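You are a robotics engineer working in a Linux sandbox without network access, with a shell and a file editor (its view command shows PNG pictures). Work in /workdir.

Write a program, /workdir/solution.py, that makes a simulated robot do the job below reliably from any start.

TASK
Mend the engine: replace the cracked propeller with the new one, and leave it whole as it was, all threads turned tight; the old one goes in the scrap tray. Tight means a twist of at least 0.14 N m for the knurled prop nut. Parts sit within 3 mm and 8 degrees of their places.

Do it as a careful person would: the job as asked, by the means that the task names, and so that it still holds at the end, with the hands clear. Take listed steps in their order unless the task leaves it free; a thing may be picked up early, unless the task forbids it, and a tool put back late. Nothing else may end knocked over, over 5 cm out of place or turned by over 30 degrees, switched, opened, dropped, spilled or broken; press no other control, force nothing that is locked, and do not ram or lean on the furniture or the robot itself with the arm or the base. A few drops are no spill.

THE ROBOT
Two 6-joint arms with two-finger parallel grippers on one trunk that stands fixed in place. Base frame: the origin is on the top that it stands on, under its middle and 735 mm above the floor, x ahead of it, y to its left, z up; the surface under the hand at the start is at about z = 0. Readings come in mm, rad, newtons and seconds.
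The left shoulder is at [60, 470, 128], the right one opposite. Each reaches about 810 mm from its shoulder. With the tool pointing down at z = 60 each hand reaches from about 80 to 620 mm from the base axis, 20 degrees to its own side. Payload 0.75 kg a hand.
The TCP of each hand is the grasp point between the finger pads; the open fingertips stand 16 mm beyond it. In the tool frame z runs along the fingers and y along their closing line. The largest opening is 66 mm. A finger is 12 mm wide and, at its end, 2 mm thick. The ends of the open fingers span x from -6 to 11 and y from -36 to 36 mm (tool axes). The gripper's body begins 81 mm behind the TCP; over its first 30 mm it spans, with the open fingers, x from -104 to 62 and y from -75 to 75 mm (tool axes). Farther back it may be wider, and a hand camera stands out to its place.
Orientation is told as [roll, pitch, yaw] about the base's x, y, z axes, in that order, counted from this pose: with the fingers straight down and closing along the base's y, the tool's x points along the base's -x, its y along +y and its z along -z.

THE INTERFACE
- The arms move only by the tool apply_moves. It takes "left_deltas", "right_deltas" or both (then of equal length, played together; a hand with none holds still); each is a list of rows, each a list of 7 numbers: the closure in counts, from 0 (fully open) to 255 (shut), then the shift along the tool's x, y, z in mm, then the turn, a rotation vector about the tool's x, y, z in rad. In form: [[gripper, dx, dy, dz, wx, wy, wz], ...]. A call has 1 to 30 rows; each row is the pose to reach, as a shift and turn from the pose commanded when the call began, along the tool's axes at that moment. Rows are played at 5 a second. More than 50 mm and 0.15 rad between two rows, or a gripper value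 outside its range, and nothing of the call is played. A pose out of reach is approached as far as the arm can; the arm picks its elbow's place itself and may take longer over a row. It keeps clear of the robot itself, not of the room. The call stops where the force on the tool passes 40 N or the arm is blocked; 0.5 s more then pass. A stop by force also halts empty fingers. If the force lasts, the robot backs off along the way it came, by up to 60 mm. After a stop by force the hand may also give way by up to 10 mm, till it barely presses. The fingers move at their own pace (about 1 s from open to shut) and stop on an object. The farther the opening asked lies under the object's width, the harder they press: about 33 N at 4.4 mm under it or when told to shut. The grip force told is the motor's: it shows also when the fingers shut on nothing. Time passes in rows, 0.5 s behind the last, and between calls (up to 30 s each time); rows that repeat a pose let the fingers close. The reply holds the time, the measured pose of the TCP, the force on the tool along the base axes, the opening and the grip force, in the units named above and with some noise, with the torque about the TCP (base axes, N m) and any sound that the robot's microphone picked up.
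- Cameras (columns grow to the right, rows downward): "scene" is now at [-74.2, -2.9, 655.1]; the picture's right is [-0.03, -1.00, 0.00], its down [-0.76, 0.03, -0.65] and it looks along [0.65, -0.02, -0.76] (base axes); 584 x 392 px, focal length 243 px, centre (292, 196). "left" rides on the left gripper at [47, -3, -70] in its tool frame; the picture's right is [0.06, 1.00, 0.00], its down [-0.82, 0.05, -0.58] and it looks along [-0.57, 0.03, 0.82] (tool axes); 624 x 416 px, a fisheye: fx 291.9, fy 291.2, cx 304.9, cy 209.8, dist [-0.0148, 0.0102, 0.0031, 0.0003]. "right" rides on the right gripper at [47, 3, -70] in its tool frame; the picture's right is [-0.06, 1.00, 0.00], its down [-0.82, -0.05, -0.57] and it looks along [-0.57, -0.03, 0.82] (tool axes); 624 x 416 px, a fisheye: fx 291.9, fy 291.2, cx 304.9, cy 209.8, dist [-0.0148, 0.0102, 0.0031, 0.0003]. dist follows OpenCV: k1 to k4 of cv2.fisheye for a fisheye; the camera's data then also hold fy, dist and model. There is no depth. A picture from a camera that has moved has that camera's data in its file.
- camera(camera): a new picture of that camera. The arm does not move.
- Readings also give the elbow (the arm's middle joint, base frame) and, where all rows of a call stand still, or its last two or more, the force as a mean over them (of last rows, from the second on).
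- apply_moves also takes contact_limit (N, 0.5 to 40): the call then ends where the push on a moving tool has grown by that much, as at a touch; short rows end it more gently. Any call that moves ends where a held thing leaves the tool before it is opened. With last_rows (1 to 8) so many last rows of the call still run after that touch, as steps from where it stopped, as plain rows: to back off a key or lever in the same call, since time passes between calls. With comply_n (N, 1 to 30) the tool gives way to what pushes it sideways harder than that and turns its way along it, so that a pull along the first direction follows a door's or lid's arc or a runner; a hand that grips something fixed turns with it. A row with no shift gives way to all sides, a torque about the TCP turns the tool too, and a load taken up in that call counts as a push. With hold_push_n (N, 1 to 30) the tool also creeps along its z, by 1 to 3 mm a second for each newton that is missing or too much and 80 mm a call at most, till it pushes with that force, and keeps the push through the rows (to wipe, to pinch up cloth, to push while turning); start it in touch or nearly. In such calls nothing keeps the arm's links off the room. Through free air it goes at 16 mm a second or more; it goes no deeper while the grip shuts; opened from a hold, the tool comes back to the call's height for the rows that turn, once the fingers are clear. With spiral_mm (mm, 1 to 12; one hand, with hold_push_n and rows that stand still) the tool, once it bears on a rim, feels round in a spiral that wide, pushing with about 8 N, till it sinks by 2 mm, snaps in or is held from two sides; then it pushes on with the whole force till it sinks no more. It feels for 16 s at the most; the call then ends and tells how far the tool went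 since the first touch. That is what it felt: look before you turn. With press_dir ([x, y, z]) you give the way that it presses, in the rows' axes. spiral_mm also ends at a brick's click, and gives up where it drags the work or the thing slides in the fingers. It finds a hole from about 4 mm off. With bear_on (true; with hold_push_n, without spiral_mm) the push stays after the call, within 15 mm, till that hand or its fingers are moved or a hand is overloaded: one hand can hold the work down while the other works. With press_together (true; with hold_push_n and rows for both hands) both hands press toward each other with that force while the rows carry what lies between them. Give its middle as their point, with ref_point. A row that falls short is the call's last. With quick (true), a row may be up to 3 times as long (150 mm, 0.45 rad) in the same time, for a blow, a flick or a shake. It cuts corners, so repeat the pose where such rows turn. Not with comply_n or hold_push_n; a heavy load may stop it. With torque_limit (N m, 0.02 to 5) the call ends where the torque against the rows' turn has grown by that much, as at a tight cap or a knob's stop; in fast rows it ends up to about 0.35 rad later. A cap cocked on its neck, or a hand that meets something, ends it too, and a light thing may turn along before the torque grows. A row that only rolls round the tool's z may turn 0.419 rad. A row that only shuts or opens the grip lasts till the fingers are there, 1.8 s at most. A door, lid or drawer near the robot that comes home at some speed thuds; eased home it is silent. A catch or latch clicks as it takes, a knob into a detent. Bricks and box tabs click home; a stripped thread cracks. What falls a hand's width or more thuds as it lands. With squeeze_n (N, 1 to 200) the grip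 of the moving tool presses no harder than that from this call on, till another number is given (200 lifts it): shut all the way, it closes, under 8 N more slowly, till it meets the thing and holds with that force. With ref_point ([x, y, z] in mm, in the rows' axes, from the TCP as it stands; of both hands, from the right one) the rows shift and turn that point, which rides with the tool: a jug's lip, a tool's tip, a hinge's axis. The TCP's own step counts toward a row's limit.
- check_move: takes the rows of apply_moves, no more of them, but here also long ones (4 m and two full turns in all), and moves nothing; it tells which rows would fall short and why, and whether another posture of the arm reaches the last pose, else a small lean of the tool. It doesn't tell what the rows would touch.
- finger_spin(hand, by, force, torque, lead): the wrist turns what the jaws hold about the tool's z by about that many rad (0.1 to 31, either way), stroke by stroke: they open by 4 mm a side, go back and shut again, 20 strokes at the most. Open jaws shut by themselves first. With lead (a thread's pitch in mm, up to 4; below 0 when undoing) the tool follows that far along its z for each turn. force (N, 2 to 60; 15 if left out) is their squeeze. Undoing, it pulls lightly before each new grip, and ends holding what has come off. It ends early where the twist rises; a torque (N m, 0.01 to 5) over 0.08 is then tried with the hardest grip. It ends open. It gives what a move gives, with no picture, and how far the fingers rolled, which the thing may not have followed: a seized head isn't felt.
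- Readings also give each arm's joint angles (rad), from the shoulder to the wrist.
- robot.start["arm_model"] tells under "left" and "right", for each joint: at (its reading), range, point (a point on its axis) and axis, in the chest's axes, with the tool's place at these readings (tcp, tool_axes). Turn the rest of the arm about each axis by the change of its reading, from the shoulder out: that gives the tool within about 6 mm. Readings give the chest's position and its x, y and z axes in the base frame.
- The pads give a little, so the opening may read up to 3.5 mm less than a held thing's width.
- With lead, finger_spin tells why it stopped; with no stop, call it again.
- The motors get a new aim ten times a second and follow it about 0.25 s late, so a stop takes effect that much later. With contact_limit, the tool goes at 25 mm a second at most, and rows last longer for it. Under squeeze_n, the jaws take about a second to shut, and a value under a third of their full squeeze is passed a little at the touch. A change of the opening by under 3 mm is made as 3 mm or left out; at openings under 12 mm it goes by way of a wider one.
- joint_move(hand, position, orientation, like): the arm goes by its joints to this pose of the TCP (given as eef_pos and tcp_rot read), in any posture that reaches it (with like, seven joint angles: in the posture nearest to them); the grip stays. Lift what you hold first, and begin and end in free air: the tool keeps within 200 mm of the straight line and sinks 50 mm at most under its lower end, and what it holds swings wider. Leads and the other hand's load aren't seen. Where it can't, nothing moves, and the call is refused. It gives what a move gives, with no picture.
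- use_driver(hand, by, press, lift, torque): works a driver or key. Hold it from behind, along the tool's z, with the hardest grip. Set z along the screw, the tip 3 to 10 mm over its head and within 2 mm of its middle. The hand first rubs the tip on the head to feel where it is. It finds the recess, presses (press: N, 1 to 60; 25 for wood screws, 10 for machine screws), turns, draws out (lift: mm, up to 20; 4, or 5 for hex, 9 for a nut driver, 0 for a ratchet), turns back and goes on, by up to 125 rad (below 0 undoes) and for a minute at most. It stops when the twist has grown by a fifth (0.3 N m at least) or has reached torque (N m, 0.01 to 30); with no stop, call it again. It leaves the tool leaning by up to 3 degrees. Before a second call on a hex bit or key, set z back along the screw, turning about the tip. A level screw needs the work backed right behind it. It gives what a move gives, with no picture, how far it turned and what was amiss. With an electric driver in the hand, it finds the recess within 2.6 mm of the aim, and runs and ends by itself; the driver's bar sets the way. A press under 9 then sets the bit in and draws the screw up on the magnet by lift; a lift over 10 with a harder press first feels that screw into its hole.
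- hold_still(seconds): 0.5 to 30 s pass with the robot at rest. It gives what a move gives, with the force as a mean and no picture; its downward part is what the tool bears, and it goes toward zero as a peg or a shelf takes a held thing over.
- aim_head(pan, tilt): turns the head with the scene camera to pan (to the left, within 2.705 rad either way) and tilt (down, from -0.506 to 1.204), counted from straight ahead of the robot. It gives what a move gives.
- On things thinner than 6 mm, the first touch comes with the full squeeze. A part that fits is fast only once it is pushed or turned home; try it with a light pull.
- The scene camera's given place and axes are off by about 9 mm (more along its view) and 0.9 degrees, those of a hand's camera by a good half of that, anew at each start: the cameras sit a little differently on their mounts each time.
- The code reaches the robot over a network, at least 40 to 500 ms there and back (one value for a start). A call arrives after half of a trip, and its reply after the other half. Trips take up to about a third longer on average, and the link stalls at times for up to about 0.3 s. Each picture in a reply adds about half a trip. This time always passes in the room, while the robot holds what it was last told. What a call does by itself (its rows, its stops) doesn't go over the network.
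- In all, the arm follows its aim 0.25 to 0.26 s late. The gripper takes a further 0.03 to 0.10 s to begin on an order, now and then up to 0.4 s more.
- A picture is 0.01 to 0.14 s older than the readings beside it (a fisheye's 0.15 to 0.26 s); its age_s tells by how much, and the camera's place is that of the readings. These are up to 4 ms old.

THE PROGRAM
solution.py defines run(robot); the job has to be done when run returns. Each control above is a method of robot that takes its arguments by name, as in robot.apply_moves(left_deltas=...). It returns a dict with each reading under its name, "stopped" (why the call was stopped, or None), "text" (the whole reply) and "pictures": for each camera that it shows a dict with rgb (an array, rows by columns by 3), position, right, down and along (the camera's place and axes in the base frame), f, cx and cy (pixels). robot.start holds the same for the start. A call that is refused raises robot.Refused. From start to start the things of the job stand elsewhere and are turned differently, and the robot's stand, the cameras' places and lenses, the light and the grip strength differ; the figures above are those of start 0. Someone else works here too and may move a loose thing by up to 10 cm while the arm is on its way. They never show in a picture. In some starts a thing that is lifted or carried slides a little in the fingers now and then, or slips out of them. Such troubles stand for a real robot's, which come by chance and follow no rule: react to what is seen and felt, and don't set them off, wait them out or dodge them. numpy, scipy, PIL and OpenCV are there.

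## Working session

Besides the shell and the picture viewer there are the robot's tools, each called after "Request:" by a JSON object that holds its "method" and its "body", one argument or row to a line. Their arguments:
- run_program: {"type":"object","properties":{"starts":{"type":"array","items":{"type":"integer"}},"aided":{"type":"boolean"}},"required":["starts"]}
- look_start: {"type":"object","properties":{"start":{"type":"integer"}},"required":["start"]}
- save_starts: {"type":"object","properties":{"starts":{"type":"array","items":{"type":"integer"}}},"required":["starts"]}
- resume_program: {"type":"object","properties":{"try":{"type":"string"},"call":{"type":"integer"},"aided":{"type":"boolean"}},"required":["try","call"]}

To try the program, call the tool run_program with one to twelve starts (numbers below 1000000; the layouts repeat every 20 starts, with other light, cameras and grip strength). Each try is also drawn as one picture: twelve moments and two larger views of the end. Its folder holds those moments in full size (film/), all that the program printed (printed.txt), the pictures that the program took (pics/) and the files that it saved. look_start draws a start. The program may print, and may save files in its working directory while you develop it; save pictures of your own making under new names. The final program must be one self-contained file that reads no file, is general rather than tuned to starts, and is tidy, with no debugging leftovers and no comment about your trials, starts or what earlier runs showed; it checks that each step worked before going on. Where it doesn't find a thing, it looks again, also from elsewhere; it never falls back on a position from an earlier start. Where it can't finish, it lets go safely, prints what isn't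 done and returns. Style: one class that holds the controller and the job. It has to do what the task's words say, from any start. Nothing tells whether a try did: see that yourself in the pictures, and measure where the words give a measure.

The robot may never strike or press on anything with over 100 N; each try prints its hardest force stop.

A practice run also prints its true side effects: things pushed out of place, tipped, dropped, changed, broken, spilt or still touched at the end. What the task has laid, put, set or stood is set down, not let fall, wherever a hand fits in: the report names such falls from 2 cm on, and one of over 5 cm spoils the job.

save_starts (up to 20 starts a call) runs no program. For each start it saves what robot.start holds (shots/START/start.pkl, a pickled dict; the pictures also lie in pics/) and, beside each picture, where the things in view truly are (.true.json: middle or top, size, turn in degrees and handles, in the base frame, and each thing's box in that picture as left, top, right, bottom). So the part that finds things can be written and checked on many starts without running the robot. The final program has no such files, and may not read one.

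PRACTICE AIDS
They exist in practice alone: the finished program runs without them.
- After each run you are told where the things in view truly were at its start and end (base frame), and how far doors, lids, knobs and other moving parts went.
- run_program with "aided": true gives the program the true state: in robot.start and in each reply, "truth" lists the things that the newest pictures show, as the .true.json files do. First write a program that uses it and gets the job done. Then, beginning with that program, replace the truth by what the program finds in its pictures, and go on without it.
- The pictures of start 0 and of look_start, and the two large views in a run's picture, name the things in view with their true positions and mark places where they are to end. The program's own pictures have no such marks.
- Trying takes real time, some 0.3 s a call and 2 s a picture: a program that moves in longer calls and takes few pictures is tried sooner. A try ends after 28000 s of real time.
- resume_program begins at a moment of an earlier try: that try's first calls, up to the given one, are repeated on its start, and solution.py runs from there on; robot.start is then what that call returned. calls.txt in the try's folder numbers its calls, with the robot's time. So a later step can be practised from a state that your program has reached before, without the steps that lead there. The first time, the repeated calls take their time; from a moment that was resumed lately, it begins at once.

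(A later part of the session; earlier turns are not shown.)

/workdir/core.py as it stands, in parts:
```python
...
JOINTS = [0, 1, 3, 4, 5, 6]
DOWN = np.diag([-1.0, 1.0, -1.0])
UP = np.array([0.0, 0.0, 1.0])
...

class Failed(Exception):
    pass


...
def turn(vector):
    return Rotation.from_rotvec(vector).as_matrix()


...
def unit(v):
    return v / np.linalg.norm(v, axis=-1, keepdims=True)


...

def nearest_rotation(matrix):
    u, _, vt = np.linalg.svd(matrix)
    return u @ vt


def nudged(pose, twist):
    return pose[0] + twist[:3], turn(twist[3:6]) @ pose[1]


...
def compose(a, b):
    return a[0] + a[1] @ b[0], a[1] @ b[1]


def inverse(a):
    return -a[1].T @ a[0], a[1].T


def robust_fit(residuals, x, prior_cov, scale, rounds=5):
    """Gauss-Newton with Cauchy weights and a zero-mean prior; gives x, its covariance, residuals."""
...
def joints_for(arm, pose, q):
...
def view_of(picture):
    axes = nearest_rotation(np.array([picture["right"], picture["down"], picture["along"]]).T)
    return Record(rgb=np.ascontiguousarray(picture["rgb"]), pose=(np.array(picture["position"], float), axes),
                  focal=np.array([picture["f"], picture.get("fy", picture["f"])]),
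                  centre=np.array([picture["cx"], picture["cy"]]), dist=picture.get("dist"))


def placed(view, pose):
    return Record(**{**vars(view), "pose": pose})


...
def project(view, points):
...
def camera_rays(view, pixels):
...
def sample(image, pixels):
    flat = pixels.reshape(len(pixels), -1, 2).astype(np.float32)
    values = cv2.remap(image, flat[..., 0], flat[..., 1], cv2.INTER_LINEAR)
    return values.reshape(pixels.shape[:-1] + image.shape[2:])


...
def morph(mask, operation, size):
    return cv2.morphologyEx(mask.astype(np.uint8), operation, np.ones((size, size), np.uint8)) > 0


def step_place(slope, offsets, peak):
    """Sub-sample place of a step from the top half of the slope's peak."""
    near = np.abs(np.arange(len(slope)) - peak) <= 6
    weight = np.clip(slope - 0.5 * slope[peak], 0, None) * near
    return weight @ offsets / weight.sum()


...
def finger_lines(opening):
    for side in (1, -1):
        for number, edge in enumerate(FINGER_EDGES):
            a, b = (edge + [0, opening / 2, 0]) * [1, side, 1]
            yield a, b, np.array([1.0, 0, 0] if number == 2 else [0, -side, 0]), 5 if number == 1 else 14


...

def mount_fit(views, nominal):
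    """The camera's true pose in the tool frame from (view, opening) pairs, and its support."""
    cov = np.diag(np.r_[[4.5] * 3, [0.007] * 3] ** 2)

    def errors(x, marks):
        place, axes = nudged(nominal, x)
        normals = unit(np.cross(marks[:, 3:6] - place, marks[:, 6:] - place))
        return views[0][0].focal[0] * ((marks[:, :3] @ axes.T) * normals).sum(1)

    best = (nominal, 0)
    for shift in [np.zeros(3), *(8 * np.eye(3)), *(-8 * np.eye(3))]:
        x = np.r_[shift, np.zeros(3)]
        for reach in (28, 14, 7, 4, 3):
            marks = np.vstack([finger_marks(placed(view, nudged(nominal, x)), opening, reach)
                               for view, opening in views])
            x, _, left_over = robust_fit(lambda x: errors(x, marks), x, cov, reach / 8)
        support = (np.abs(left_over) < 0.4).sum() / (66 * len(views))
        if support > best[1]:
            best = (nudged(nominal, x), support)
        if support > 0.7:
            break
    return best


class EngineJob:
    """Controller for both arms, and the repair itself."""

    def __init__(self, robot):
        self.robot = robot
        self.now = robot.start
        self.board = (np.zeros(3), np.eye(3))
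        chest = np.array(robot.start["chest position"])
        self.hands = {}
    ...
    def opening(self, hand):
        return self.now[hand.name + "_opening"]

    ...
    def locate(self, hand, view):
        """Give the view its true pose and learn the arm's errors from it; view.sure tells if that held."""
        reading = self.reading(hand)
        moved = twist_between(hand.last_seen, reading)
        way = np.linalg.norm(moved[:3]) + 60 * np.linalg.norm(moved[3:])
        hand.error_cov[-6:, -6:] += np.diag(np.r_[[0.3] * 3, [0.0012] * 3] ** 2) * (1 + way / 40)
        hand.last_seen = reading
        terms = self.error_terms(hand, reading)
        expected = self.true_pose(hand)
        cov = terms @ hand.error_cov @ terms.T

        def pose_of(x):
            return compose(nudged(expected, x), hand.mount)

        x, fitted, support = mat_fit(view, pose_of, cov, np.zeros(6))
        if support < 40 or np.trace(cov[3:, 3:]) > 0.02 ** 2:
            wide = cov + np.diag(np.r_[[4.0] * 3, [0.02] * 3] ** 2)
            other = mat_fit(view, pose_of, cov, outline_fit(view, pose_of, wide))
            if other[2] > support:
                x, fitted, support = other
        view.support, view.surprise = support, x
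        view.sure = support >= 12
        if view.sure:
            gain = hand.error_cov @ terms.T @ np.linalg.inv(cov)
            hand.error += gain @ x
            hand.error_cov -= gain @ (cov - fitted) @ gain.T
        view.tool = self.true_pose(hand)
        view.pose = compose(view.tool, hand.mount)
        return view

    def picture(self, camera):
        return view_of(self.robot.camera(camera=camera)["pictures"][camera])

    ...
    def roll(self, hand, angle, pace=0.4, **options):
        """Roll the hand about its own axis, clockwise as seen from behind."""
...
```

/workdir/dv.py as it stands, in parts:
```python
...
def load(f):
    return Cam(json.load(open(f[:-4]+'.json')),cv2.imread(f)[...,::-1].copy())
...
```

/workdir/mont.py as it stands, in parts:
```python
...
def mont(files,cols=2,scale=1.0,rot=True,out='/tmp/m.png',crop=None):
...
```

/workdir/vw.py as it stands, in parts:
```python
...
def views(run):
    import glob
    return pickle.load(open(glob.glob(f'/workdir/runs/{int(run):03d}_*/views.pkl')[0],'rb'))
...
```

```bash
cd /workdir; cat > t22.py <<'E'
from dev import *
import glob
def trace(run,mark,lo,hi):
    st=pickle.load(open('/workdir/runs/'+mark+'.pkl','rb')); h=st['hands']['right']; cmd=h.command; qp=None
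    for n,k,a,o in pickle.load(open(glob.glob(f'/workdir/runs/{run:03d}_*/log.pkl')[0],'rb')):
        if k!='apply_moves' or 'right_deltas' not in a: continue
        r=np.array(a['right_deltas'][-1]); q=np.array(o['right_joint angles'])[JOINTS]
        rd=(np.array(o['right_eef_pos']),Rotation.from_euler('xyz',o['right_tcp_rot']).as_matrix()@DOWN)
        cmd=rd if o['stopped'] else compose(cmd,(r[1:4],turn(r[4:7])))
        qc=joints_for(h.arm,cmd,q); qr=joints_for(h.arm,rd,q)
        if qp is not None and lo<=n<=hi: print(n,'z %.1f cmd %.1f'%(rd[0][2],cmd[0][2]),'dqc',np.round(1e3*(qc-qp)[:3]).astype(int),'dq',np.round(1e3*(q-qq)[:3]).astype(int),'err',np.round(1e3*(qr-qc)[:5]).astype(int),'Fz',o['right_force'][2])
        qp,qq=qc,q
trace(20,'019_start0/p',494,508)
print()
trace(17,'016_start0/k',364,412)
E
python t22.py
```

```text
495 z 183.4 cmd 189.5 dqc [ 321  629 -815] dq [ 323  609 -808] err [ 5  3 16 -7 -9] Fz -4.1
497 z 185.0 cmd 189.4 dqc [  65  301 -523] dq [  63  325 -574] err [  3  26 -32  -6  18] Fz -5.9
499 z 169.5 cmd 186.4 dqc [  0 -15  39] dq [ 0  0 54] err [  4  41 -18  -8   9] Fz 3.3
500 z 165.1 cmd 183.4 dqc [  0 -13  35] dq [ 0 -7 30] err [  4  47 -25  -7  12] Fz 2.7
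501 z 161.0 cmd 180.4 dqc [  0 -10  29] dq [  0 -13  35] err [  4  46 -19  -8   9] Fz 2.6
502 z 157.7 cmd 177.4 dqc [ 0 -6 21] dq [ 0 -8 27] err [  4  44 -14  -8   6] Fz -1.1
503 z 154.7 cmd 174.4 dqc [ 0 -4 17] dq [ 0 -4 18] err [  5  44 -13  -8   5] Fz 3.4
504 z 151.7 cmd 171.4 dqc [ 0 -3 15] dq [  0 -10  28] err [ 5 37 -1 -8  0] Fz 3.5
505 z 151.0 cmd 168.4 dqc [0 0 9] dq [0 0 3] err [ 5 36 -7 -8  7] Fz 0.2
506 z 146.6 cmd 165.4 dqc [0 0 9] dq [ 0 -2 16] err [  6  34   1 -10   0] Fz 3.0
507 z 143.1 cmd 162.4 dqc [ 0 -1 12] dq [ 0  0 14] err [ 5 35  2 -8 -1] Fz 2.3
508 z 140.9 cmd 159.4 dqc [ 0 -1 12] dq [ 0 -2 11] err [ 5 33  2 -8 -1] Fz 2.6

365 z 174.8 cmd 181.4 dqc [0 4 2] dq [  0  19 -25] err [ 4  2 19 -8 -9] Fz -5.1
366 z 172.2 cmd 178.4 dqc [ 0 -6 22] dq [0 4 4] err [ 4 13 -3 -7  0] Fz 2.7
367 z 165.8 cmd 175.4 dqc [  0 -11  30] dq [ 0  0 22] err [ 4 19 -2 -8  1] Fz 1.4
368 z 158.3 cmd 172.4 dqc [ 0 -7 23] dq [ 0  0 25] err [ 4 27 -1 -8  0] Fz 3.1
369 z 156.8 cmd 169.4 dqc [ 0 -6 20] dq [ 0 -2  7] err [  3  33 -17  -7   9] Fz 3.0
370 z 149.6 cmd 166.4 dqc [ 0 -7 23] dq [ 0 -2 28] err [  4  40 -15  -8  10] Fz 3.9
371 z 149.6 cmd 163.4 dqc [ 0 -3 16] dq [ 0 -7 14] err [  5  35 -16  -9   9] Fz 4.3
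372 z 149.6 cmd 160.4 dqc [ 0 -3 15] dq [  0 -10  17] err [  5  28 -13  -8   6] Fz 6.8
374 z 149.1 cmd 160.4 dqc [ 0 -1  2] dq [ 0 -5 11] err [ 4 23 -2 -6 -4] Fz 7.1
376 z 146.5 cmd 160.4 dqc [0 0 0] dq [ 0 -2 12] err [  4  22   8  -9 -12] Fz 1.9
377 z 149.8 cmd 160.4 dqc [ 0  1 -2] dq [  0   0 -11] err [  4  22  -3 -11  -2] Fz -1.4
379 z 150.7 cmd 160.4 dqc [ 0 -1  3] dq [ 0  0 -1] err [ 4 20 -3 -8 -4] Fz -1.2
380 z 151.2 cmd 160.4 dqc [0 0 0] dq [ 0  0 -2] err [ 4 21 -7 -9 -1] Fz 0.1
381 z 150.3 cmd 160.4 dqc [0 0 0] dq [ 0 -4  9] err [  4  17   3  -4 -11] Fz 7.1
382 z 149.9 cmd 160.4 dqc [0 0 0] dq [ 0 -1  1] err [  4  16   7  -5 -11] Fz 0.2
383 z 151.0 cmd 160.4 dqc [ 0  1 -2] dq [ 0  0 -1] err [ 3 15  4 -7 -5] Fz -4.0
385 z 151.6 cmd 160.4 dqc [ 0 -1  3] dq [ 0  0 -4] err [  3  17  -1 -10  -1] Fz -0.7
386 z 145.2 cmd 158.2 dqc [ -1 -11  28] dq [ 0  0 23] err [  4  28  -7 -10   2] Fz 0.9
387 z 146.5 cmd 160.5 dqc [  0   2 -10] dq [ 0  0 -5] err [  5  28  -3 -11   0] Fz -3.7
388 z 146.0 cmd 160.5 dqc [0 0 0] dq [-2 -2  5] err [  4  24   6 -11  -9] Fz 4.3
389 z 145.8 cmd 160.5 dqc [0 0 0] dq [0 0 2] err [  4  25   5 -10  -7] Fz -6.6
390 z 149.5 cmd 160.5 dqc [0 0 0] dq [  0   0 -14] err [  4  24  -6 -11   2] Fz -1.2
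391 z 147.7 cmd 160.5 dqc [ 0  1 -2] dq [0 0 8] err [  4  23   2 -10  -5] Fz 0.9
393 z 146.3 cmd 160.5 dqc [ 0 -1  2] dq [0 0 6] err [  3  24   5 -13  -5] Fz -4.4
394 z 146.8 cmd 160.5 dqc [ 1  2 -3] dq [ 0 -2 -2] err [  1  23   5 -13  -4] Fz -3.8
395 z 150.1 cmd 160.5 dqc [ 1  2 -3] dq [  0   0 -11] err [  2  21  -3 -11  -1] Fz -3.6
396 z 150.1 cmd 160.5 dqc [0 0 0] dq [0 0 0] err [  1  21  -3 -10   0] Fz -0.1
397 z 149.1 cmd 160.5 dqc [0 0 0] dq [0 0 4] err [ 0 19  4 -8 -4] Fz 7.4
398 z 149.2 cmd 160.5 dqc [0 0 0] dq [0 0 0] err [  1  17   8 -10 -10] Fz 0.9
399 z 152.5 cmd 160.5 dqc [ 0  1 -2] dq [  0   0 -11] err [ 1 18 -5 -8 -1] Fz 3.5
401 z 148.5 cmd 160.5 dqc [ 0 -1  3] dq [ 2  0 16] err [  3  18   8 -10  -6] Fz -1.8
402 z 148.6 cmd 160.5 dqc [-1  1 -1] dq [0 0 0] err [  4  16  11 -10  -9] Fz -1.9
403 z 148.7 cmd 160.5 dqc [-1  1 -1] dq [ 0 -2 -2] err [  6  15  12 -10  -9] Fz -1.8
404 z 148.6 cmd 160.5 dqc [-1  1 -1] dq [-2  0  0] err [  5  15  13 -10  -9] Fz 0.1
405 z 148.0 cmd 160.5 dqc [0 0 0] dq [0 0 4] err [  5  15  16 -10 -12] Fz 2.4
406 z 147.3 cmd 160.5 dqc [0 0 0] dq [-2  6 -7] err [ 4 21  6 -7 -3] Fz 7.0
407 z 147.5 cmd 160.5 dqc [0 0 0] dq [0 0 0] err [ 4 20  7 -9 -4] Fz -2.5
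408 z 146.9 cmd 160.5 dqc [ 0  1 -2] dq [0 0 2] err [  4  19  11 -10 -11] Fz 0.0
410 z 150.3 cmd 160.5 dqc [ 0 -1  3] dq [  0   0 -11] err [  3  20  -2 -12  -2] Fz -3.5
411 z 146.9 cmd 157.0 dqc [ 2 -6 22] dq [ 0  0 11] err [  2  25 -11 -11   3] Fz 3.2
412 z 144.3 cmd 157.0 dqc [ 1 -4  7] dq [ 0  0 10] err [  1  28  -7 -11   0] Fz 3.2
```

```bash
cd /workdir; cp core.py core_v1.py; python - <<'E'
s=open('core.py').read()
vision='''# ---------------------------------------------------------------- finding parts by their outlines

def lathe(*profile):
    """Points on a round solid from (radius, height) pairs."""
    a = np.linspace(0, 2 * np.pi, 60, endpoint=False)
    return np.vstack([np.c_[r * np.cos(a), r * np.sin(a), np.full_like(a, z)] for r, z in profile])


def slab(half_x, half_y, bottom, top):
    return np.array([(x, y, z) for x in (-half_x, half_x) for y in (-half_y, half_y) for z in (bottom, top)], float)


def propeller_solids():
    return [lathe((12.5, -0.3), (12.5, 11.9)),
            *(np.array([(side * edge * half, side * r, 6.4 - edge * dip) for r, half, dip in BLADE for edge in (1, -1)])
              for side in (1, -1))]


def cone_solids():
    dome = [(28 * (1 - s ** 1.75) ** 0.68, 25.3 + 42.8 * s) for s in np.sin(np.linspace(0, np.pi / 2, 14))]
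    a = np.linspace(-0.92, 0.92, 20)
    skirt = 28 * np.c_[np.cos(a), np.sin(a), 0 * a]
    return [np.vstack([lathe((28, 17.7), *dome), skirt, -skirt])]


def tints(view):
    """Masks of the parts' colours by hue and saturation."""
    if not hasattr(view, "tints"):
        view.soft = cv2.GaussianBlur(view.rgb.astype(np.float32), (0, 0), 0.75)
        hue, saturation, value = np.moveaxis(cv2.cvtColor(view.soft + 1, cv2.COLOR_RGB2HSV), 2, 0)

        def band(low, high, least):
            return ((hue - low) % 360 < high - low) & (saturation > least) & (value > 14)

        teal = band(140, 215, 0.17)
        view.tints = {"teal": teal, "red": band(-25, 14, 0.3), "orange": band(17, 58, 0.38),
                      "brass": band(30, 135, 0.36), "grey": ~teal & (saturation < 0.3)}
    return view.tints


def in_sight(view, pixels, margin=2):
    """Which pixels lie in the picture and clear of the fingers."""
    rays = camera_rays(view, np.clip(pixels, 0, view.rgb.shape[1::-1]))
    seen = ((pixels > margin) & (pixels < np.array(view.rgb.shape[1::-1]) - 1 - margin)).all(-1) & (rays[..., 2] > 0.5)
    for planes in view.fingers:
        seen &= (rays @ planes.T).max(-1) > 0.012
    return seen


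def silhouette(view, cloud):
    """Evenly spaced points on the outline of a convex cloud, with the outline's direction at each."""
    rays = cloud - view.pose[0]
    ahead = unit(rays.mean(0))
    flat = (rays / (rays @ ahead)[:, None]) @ np.linalg.svd(ahead[None])[2][1:].T
    corners = cloud[cv2.convexHull(np.float32(1000 * flat), returnPoints=False).ravel()]
    sides = np.roll(corners, -1, 0) - corners
    pixels = project(view, corners)
    run = np.r_[0, np.linalg.norm(np.roll(pixels, -1, 0) - pixels, axis=1).cumsum()]
    at = np.interp(np.arange(0, run[-1] - 1e-3, max(3, run[-1] / 120)), run, np.arange(len(run)))
    side = at.astype(int)
    return corners[side] + sides[side] * (at - side)[:, None], unit(sides[side])


def outline_marks(view, shape, reach):
    """Rays to a shape's outline near where it is expected, each with a point and direction of its edge."""
    masks, found, count = tints(view), [], 0
    offsets = np.arange(-reach - 4, reach + 4.01, 0.5)
    for cloud in shape.solids:
        points, along = silhouette(view, cloud)
        pixels = project(view, points)
        shown = in_sight(view, pixels, 6)
        if not shown.any():
            continue
        count += shown.sum()
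        points, along, pixels = points[shown], along[shown], pixels[shown]
        tangent = unit(project(view, points + 0.1 * along) - pixels)
        normal = tangent[:, ::-1] * [1, -1]
        outward = project(view, points + 0.01 * (points - cloud.mean(0))) - pixels
        normal *= np.sign((outward * normal).sum(1, keepdims=True))
        grid = (pixels[:, None, None] + offsets[:, None, None] * normal[:, None, None]
                + np.arange(-1, 2)[:, None] * tangent[:, None, None])
        slopes = np.gradient(sample(view.soft, grid).mean(2), axis=1)
        if shape.tint == "bright":
            slopes, gates = np.clip(-slopes.mean(2), 0, None), 1
        else:
            slopes = np.linalg.norm(slopes, axis=2)
            inside = sample(np.float32(masks[shape.tint]), grid).mean(2)
            gates = np.array([np.correlate(row, [1] * 6 + [0] * 5 + [-1] * 6) > 4.2 for row in inside])
        for k, score in enumerate(gates * slopes[:, 8:-8] / (1 + (offsets[8:-8] / reach) ** 2)):
            if score.max() > 1:
                pixel = pixels[k] + normal[k] * step_place(slopes[k], offsets, 8 + score.argmax())
                found.append(np.r_[camera_rays(view, pixel), points[k], along[k]])
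    return np.array(found).reshape(-1, 9), count


def shape_fit(view, shape, guess, slack, reaches=(12, 7, 4, 3)):
    """Fit a shape's pose to its outline; gives the pose and the share of the outline that agrees."""
    def camera(x):
        return compose(inverse(nudged(guess, x)), view.pose)

    def errors(x):
        place, axes = camera(x)
        return view.focal[0] * ((marks[:, :3] @ axes.T) * unit(np.cross(marks[:, 3:6] - place, marks[:, 6:]))).sum(1)

    x = np.zeros(6)
    tints(view)
    for reach in reaches:
        marks, count = outline_marks(placed(view, camera(x)), shape, reach)
        if len(marks) < 10:
            return guess, 0.0
        x, _, left_over = robust_fit(errors, x, np.diag(np.square(slack) + 1e-10), reach / 6, 3)
    return nudged(guess, x), (np.abs(left_over) < 1.2).sum() / max(count, 30)


def likely_places(view, part, z, cell=2.0):
    """Poses at which a part that stands at the height z best matches the patches of its colour."""
    xs, ys = np.arange(-260, 261, cell), np.arange(-440, 441, cell)
    x, y = np.meshgrid(xs, ys)
    pixels = project(view, np.stack([x, y, np.full_like(x, z + part.waist)], -1))
    evidence = np.float32((2 * sample(np.float32(tints(view)[part.tint]), pixels) - 1) * in_sight(view, pixels))
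    half = int(max(np.linalg.norm(cloud[:, :2], axis=1).max() for cloud in part.solids) / cell) + 8
    yaws = np.arange(-np.pi / 2, np.pi / 2, np.pi / 45) if part.oblong else [yaw_of(part.pose) if part.pose else 0.0]
    scores = []
    for yaw in yaws:
        footprint = np.zeros((2 * half + 1,) * 2, np.uint8)
        for cloud in part.solids:
            corners = (cloud @ turn(UP * yaw).T)[:, :2] / cell + half
            cv2.fillConvexPoly(footprint, cv2.convexHull(np.int32(corners.round())), 1)
        inner = footprint & ~morph(footprint, cv2.MORPH_ERODE, 15)
        around = morph(footprint, cv2.MORPH_DILATE, 11) & ~morph(footprint, cv2.MORPH_DILATE, 3)
        template = np.float32(inner / inner.sum() - around / around.sum())
        scores.append(cv2.filter2D(evidence, -1, template, borderType=cv2.BORDER_CONSTANT))
    best, which = np.max(scores, 0), np.argmax(scores, 0)
    for _ in range(4):
        k = np.unravel_index(best.argmax(), best.shape)
        if best[k] > 0.6:
            yield np.array([x[k], y[k], z]), turn(UP * yaws[which[k]])
        best[np.hypot(x - x[k], y - y[k]) < 25] = 0


'''
s=s.replace('class EngineJob:',vision+'class EngineJob:')
s=s.replace('''def nearest_rotation(matrix):''','''def yaw_of(pose):
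    """The heading of a part that looks alike after half a turn."""
    return np.arctan(pose[1][1, 0] / (pose[1][0, 0] + 1e-9))


def nearest_rotation(matrix):''')
s=s.replace('''def mount_fit(views, nominal):''','''def finger_planes(mount, opening):
    """For each finger the outward normals, in camera axes, of the planes through its outline edges."""
    normals = []
    for a, b, outward, _ in finger_lines(opening + 0.0):
        normal = unit(np.cross(a - mount[0], b - mount[0]))
        normals.append(normal * np.sign(normal @ outward) @ mount[1])
    return np.reshape(normals, (2, 3, 3))


def mount_fit(views, nominal):''').replace("opening + 0.0","opening")
s=s.replace('''dist=picture.get("dist"))''','''dist=picture.get("dist"), fingers=())''')
s=s.replace('''        view.pose = compose(view.tool, hand.mount)
''','''        view.pose = compose(view.tool, hand.mount)
        view.fingers = finger_planes(hand.mount, self.opening(hand))
''')
s=s.replace('''

class Failed(Exception):''','''
# Sections of a blade: radius, half its width, how far its edges lie above and below its middle.
BLADE = [(13, 5.2, 2.6), (25, 7.6, 4.0), (40, 9.6, 3.5), (55, 10.8, 3.2), (70, 10.4, 2.5), (85, 9.2, 1.9),
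         (100, 7.0, 1.1), (108, 5.4, 0.8), (114, 1.2, 0.0)]


class Failed(Exception):''')
open('core.py','w').write(s)
E
cat > t23.py <<'E'
from vw import *
import time
def prep(v):
    v=Record(**{k:x for k,x in vars(v).items()}); v.fingers=finger_planes(compose(inverse(v.tool),v.pose),v.now[v.hand+'_opening']); return v
ims=[]
for r,i in [(5,3),(16,1),(11,0),(12,8)]:
    v=prep(views(r)[i]); px=np.dstack(np.meshgrid(np.arange(624.),np.arange(416.))); m=in_sight(v,px)
    im=v.rgb[...,::-1].copy(); im[~m]=im[~m]//2+np.uint8([100,0,100]); g=tints(v)['grey']&m; im[g]=im[g]//2+np.uint8([0,110,110]); ims.append(im[::-1,::-1].copy())
mont(ims,2)
P=lambda solids,tint,waist,oblong:Record(solids=solids,tint=tint,waist=waist,oblong=oblong,pose=None)
parts=dict(stand=(P([slab(54.4,74.4,8,11)],'grey',11,True),12),tray=(P([slab(42,136,0,23)],'grey',20,True),12),new=(P(propeller_solids(),'orange',7,True),20),cone=(P(cone_solids(),'red',25,False),12),nut=(P([lathe((11.45,.7),(11.45,12.4))],'brass',10,False),12),washer=(P([lathe((14.25,0),(14.25,5))],'red',5,False),12))
for r,i in [(5,0),(5,1),(5,2),(5,3),(5,4),(10,16),(11,0),(11,11),(12,2)]:
    v=prep(views(r)[i]); t=time.time(); print(r,i)
    for n,(p,z) in parts.items():
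        out=[shape_fit(v,p,g,[8,8,0,0,0,.08*p.oblong]) for g in likely_places(v,p,z)]
        if out: print('   ',n,[(*np.round(q[0][:2]).astype(int).tolist(),int(np.degrees(yaw_of(q))),round(float(s),2)) for q,s in out])
print(time.time()-t)
E
python t23.py
```

```text
5 0
    stand [(-40, -2, 0, 0.53), (82, 144, 0, 0.43), (224, 33, -1, 0.48), (-40, 36, -1, 0.32)]
    tray [(90, 208, 0, 0.41), (89, 183, 0, 0.2), (89, 160, 0, 0.17), (89, 232, 0, 0.27)]
    new [(148, 64, 3, 0.28), (148, 86, 4, 0.28), (148, 42, 3, 0.36), (148, 106, 4, 0.3)]
    cone [(-16, -80, 0, 0.21), (-38, -47, 0, 0.28), (-15, -48, 0, 0.3)]
    nut [(156, -17, 0, 0.27), (157, 50, 0, 0.23), (155, 85, 0, 0.13), (156, 22, 0, 0.27)]
    washer [(-47, -37, 0, 0.2), (-11, -35, 0, 0.33), (-8, -124, 0, 0.0), (12, -96, 0, 0.0)]
5 1
    stand [(-42, 0, 0, 0.61), (-81, -4, 13, 0.16), (221, -143, 0, 0.39), (221, -90, 0, 0.36)]
    tray [(215, -171, 0, 0.45), (214, -205, -1, 0.38), (216, -144, 0, 0.41), (216, -87, 0, 0.42)]
    new [(150, -73, -3, 0.42), (150, -147, -2, 0.43), (150, -102, -3, 0.43), (150, -173, -2, 0.44)]
    cone [(244, -232, 0, 0.0), (-11, 42, 0, 0.43)]
    nut [(154, -100, 0, 0.2), (153, -237, 0, 0.2), (154, -19, 0, 0.23), (154, -273, 0, 0.13)]
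    washer [(260, -242, 0, 0.3), (-28, 36, 0, 0.0), (-18, 60, 0, 0.0)]
5 2
    stand [(-40, 0, 0, 0.5), (97, 285, 0, 0.58), (221, -142, 0, 0.39), (-76, 0, 0, 0.32)]
    tray [(215, -176, 0, 0.43), (214, -205, -1, 0.44), (216, -138, 0, 0.42), (216, -91, 0, 0.43)]
    new [(150, -102, -3, 0.43), (149, -141, -2, 0.41), (149, -167, -2, 0.44), (150, -81, -3, 0.41)]
    cone [(-21, 48, 0, 0.26), (10, 88, 0, 0.16), (245, -226, 0, 0.11)]
    nut [(154, -35, 0, 0.2), (154, -120, 0, 0.17), (154, 0, 0, 0.2), (154, -201, 0, 0.13)]
    washer [(263, -247, 0, 0.3), (-30, 37, 0, 0.23), (40, 134, 0, 0.0), (13, 38, 0, 0.27)]
5 3
    stand [(-40, 0, 0, 0.57), (-41, -34, 0, 0.3), (93, 282, 12, 0.18), (-40, 26, 0, 0.31)]
    tray [(88, 207, 0, 0.46), (88, 207, 0, 0.44), (97, 198, 0, 0.5), (92, 260, -2, 0.16)]
    new [(152, -112, -3, 0.41), (152, -134, -2, 0.39), (152, -92, -3, 0.35), (152, -159, -3, 0.35)]
    cone [(-35, 125, 0, 0.12), (-53, 69, 0, 0.3), (-23, 70, 0, 0.26)]
    nut [(155, -103, 0, 0.2), (154, -165, 0, 0.23), (155, -128, 0, 0.3), (156, -79, 0, 0.3)]
    washer [(-61, 54, 0, 0.2), (-15, 53, 0, 0.3), (-30, 192, 0, 0.0), (-58, 172, 0, 0.0)]
5 4
    stand [(-41, 0, 0, 0.45), (93, 283, 11, 0.26), (102, 141, -3, 0.32), (63, 301, 89, 0.33)]
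    tray [(90, 206, 0, 0.53), (90, 206, 0, 0.46), (90, 256, 0, 0.28), (90, 204, 0, 0.38)]
    new [(152, -20, -3, 0.4), (152, -42, -3, 0.4), (152, 2, -3, 0.36), (152, -64, -3, 0.34)]
    cone [(-49, 14, 0, 0.21), (-32, 54, 0, 0.14), (-25, 13, 0, 0.18), (-16, 43, 0, 0.18)]
    nut [(155, -39, 0, 0.27), (155, -107, 0, 0.2), (156, -9, 0, 0.27), (156, 34, 0, 0.3)]
    washer [(-55, 3, 0, 0.26), (-70, 33, 0, 0.24), (-18, 2, 0, 0.26), (-47, 79, 0, 0.23)]
10 16
    stand [(-40, 1, 0, 0.71), (89, 288, 10, 0.29), (91, 135, 7, 0.31), (-40, 1, 0, 0.7)]
    tray [(92, 207, 0, 0.63), (92, 207, 0, 0.64), (92, 208, 0, 0.65), (92, 187, 0, 0.47)]
    new [(70, -220, 0, 0.89), (-55, 122, -2, 0.31), (-54, 137, 0, 0.29), (70, -220, 0, 0.89)]
    cone [(-69, -277, 0, 1.0), (244, -226, 0, 0.08)]
    nut [(6, -232, 0, 0.6), (-60, 41, 0, 0.23), (156, -217, 0, 0.27), (-62, 177, 0, 0.27)]
    washer [(4, -292, 0, 1.0), (253, -209, 0, 0.33), (-58, -286, 0, 0.29), (-91, -258, 0, 0.21)]
11 0
    stand [(-40, -3, 0, 0.65), (-40, 30, 0, 0.36), (224, 35, 0, 0.46), (244, 56, 89, 0.45)]
    tray [(90, 208, 0, 0.64), (217, -28, 0, 0.51)]
    new [(149, 45, 2, 0.3), (148, 20, 2, 0.35), (149, 69, 3, 0.25), (148, -1, 2, 0.31)]
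    nut [(156, -49, 0, 0.27), (156, 44, 0, 0.27), (156, 82, 0, 0.33), (156, -9, 0, 0.23)]
11 11
    stand [(-41, -1, 1, 0.93), (-62, 18, -88, 0.71), (95, 141, 0, 0.3), (96, 269, 0, 0.4)]
    tray [(84, 210, -1, 0.49), (84, 181, 0, 0.35), (85, 240, -1, 0.43), (85, 264, -1, 0.41)]
    new [(84, 201, 0, 0.83), (83, 244, -1, 0.2), (85, 195, 0, 0.61), (84, 274, -1, 0.23)]
    nut [(2, 356, 0, 0.0), (-74, 358, 0, 0.0), (156, 192, 0, 0.0), (-44, 356, 0, 0.0)]
12 2
    stand [(93, 133, 0, 0.43), (97, 297, -3, 0.38), (-40, 4, 0, 0.91), (93, 133, 0, 0.41)]
    tray [(85, 208, -1, 0.79), (85, 208, -1, 0.78), (85, 208, -1, 0.79), (85, 196, -1, 0.64)]
    new [(85, 194, 0, 0.67), (85, 191, 0, 0.61), (70, -220, 0, 0.88), (85, 200, 0, 0.63)]
    cone [(-69, -277, 0, 0.89), (-69, -277, 0, 0.87), (234, -231, 0, 0.07)]
    nut [(158, -226, 0, 0.19), (157, 21, 0, 0.07), (157, -4, 0, 0.07), (158, -279, 0, 0.27)]
    washer [(248, -220, 0, 0.34), (-58, -265, 0, 0.36), (4, -292, 0, 0.57), (-124, -281, 0, 0.3)]
1.2341842651367188
```

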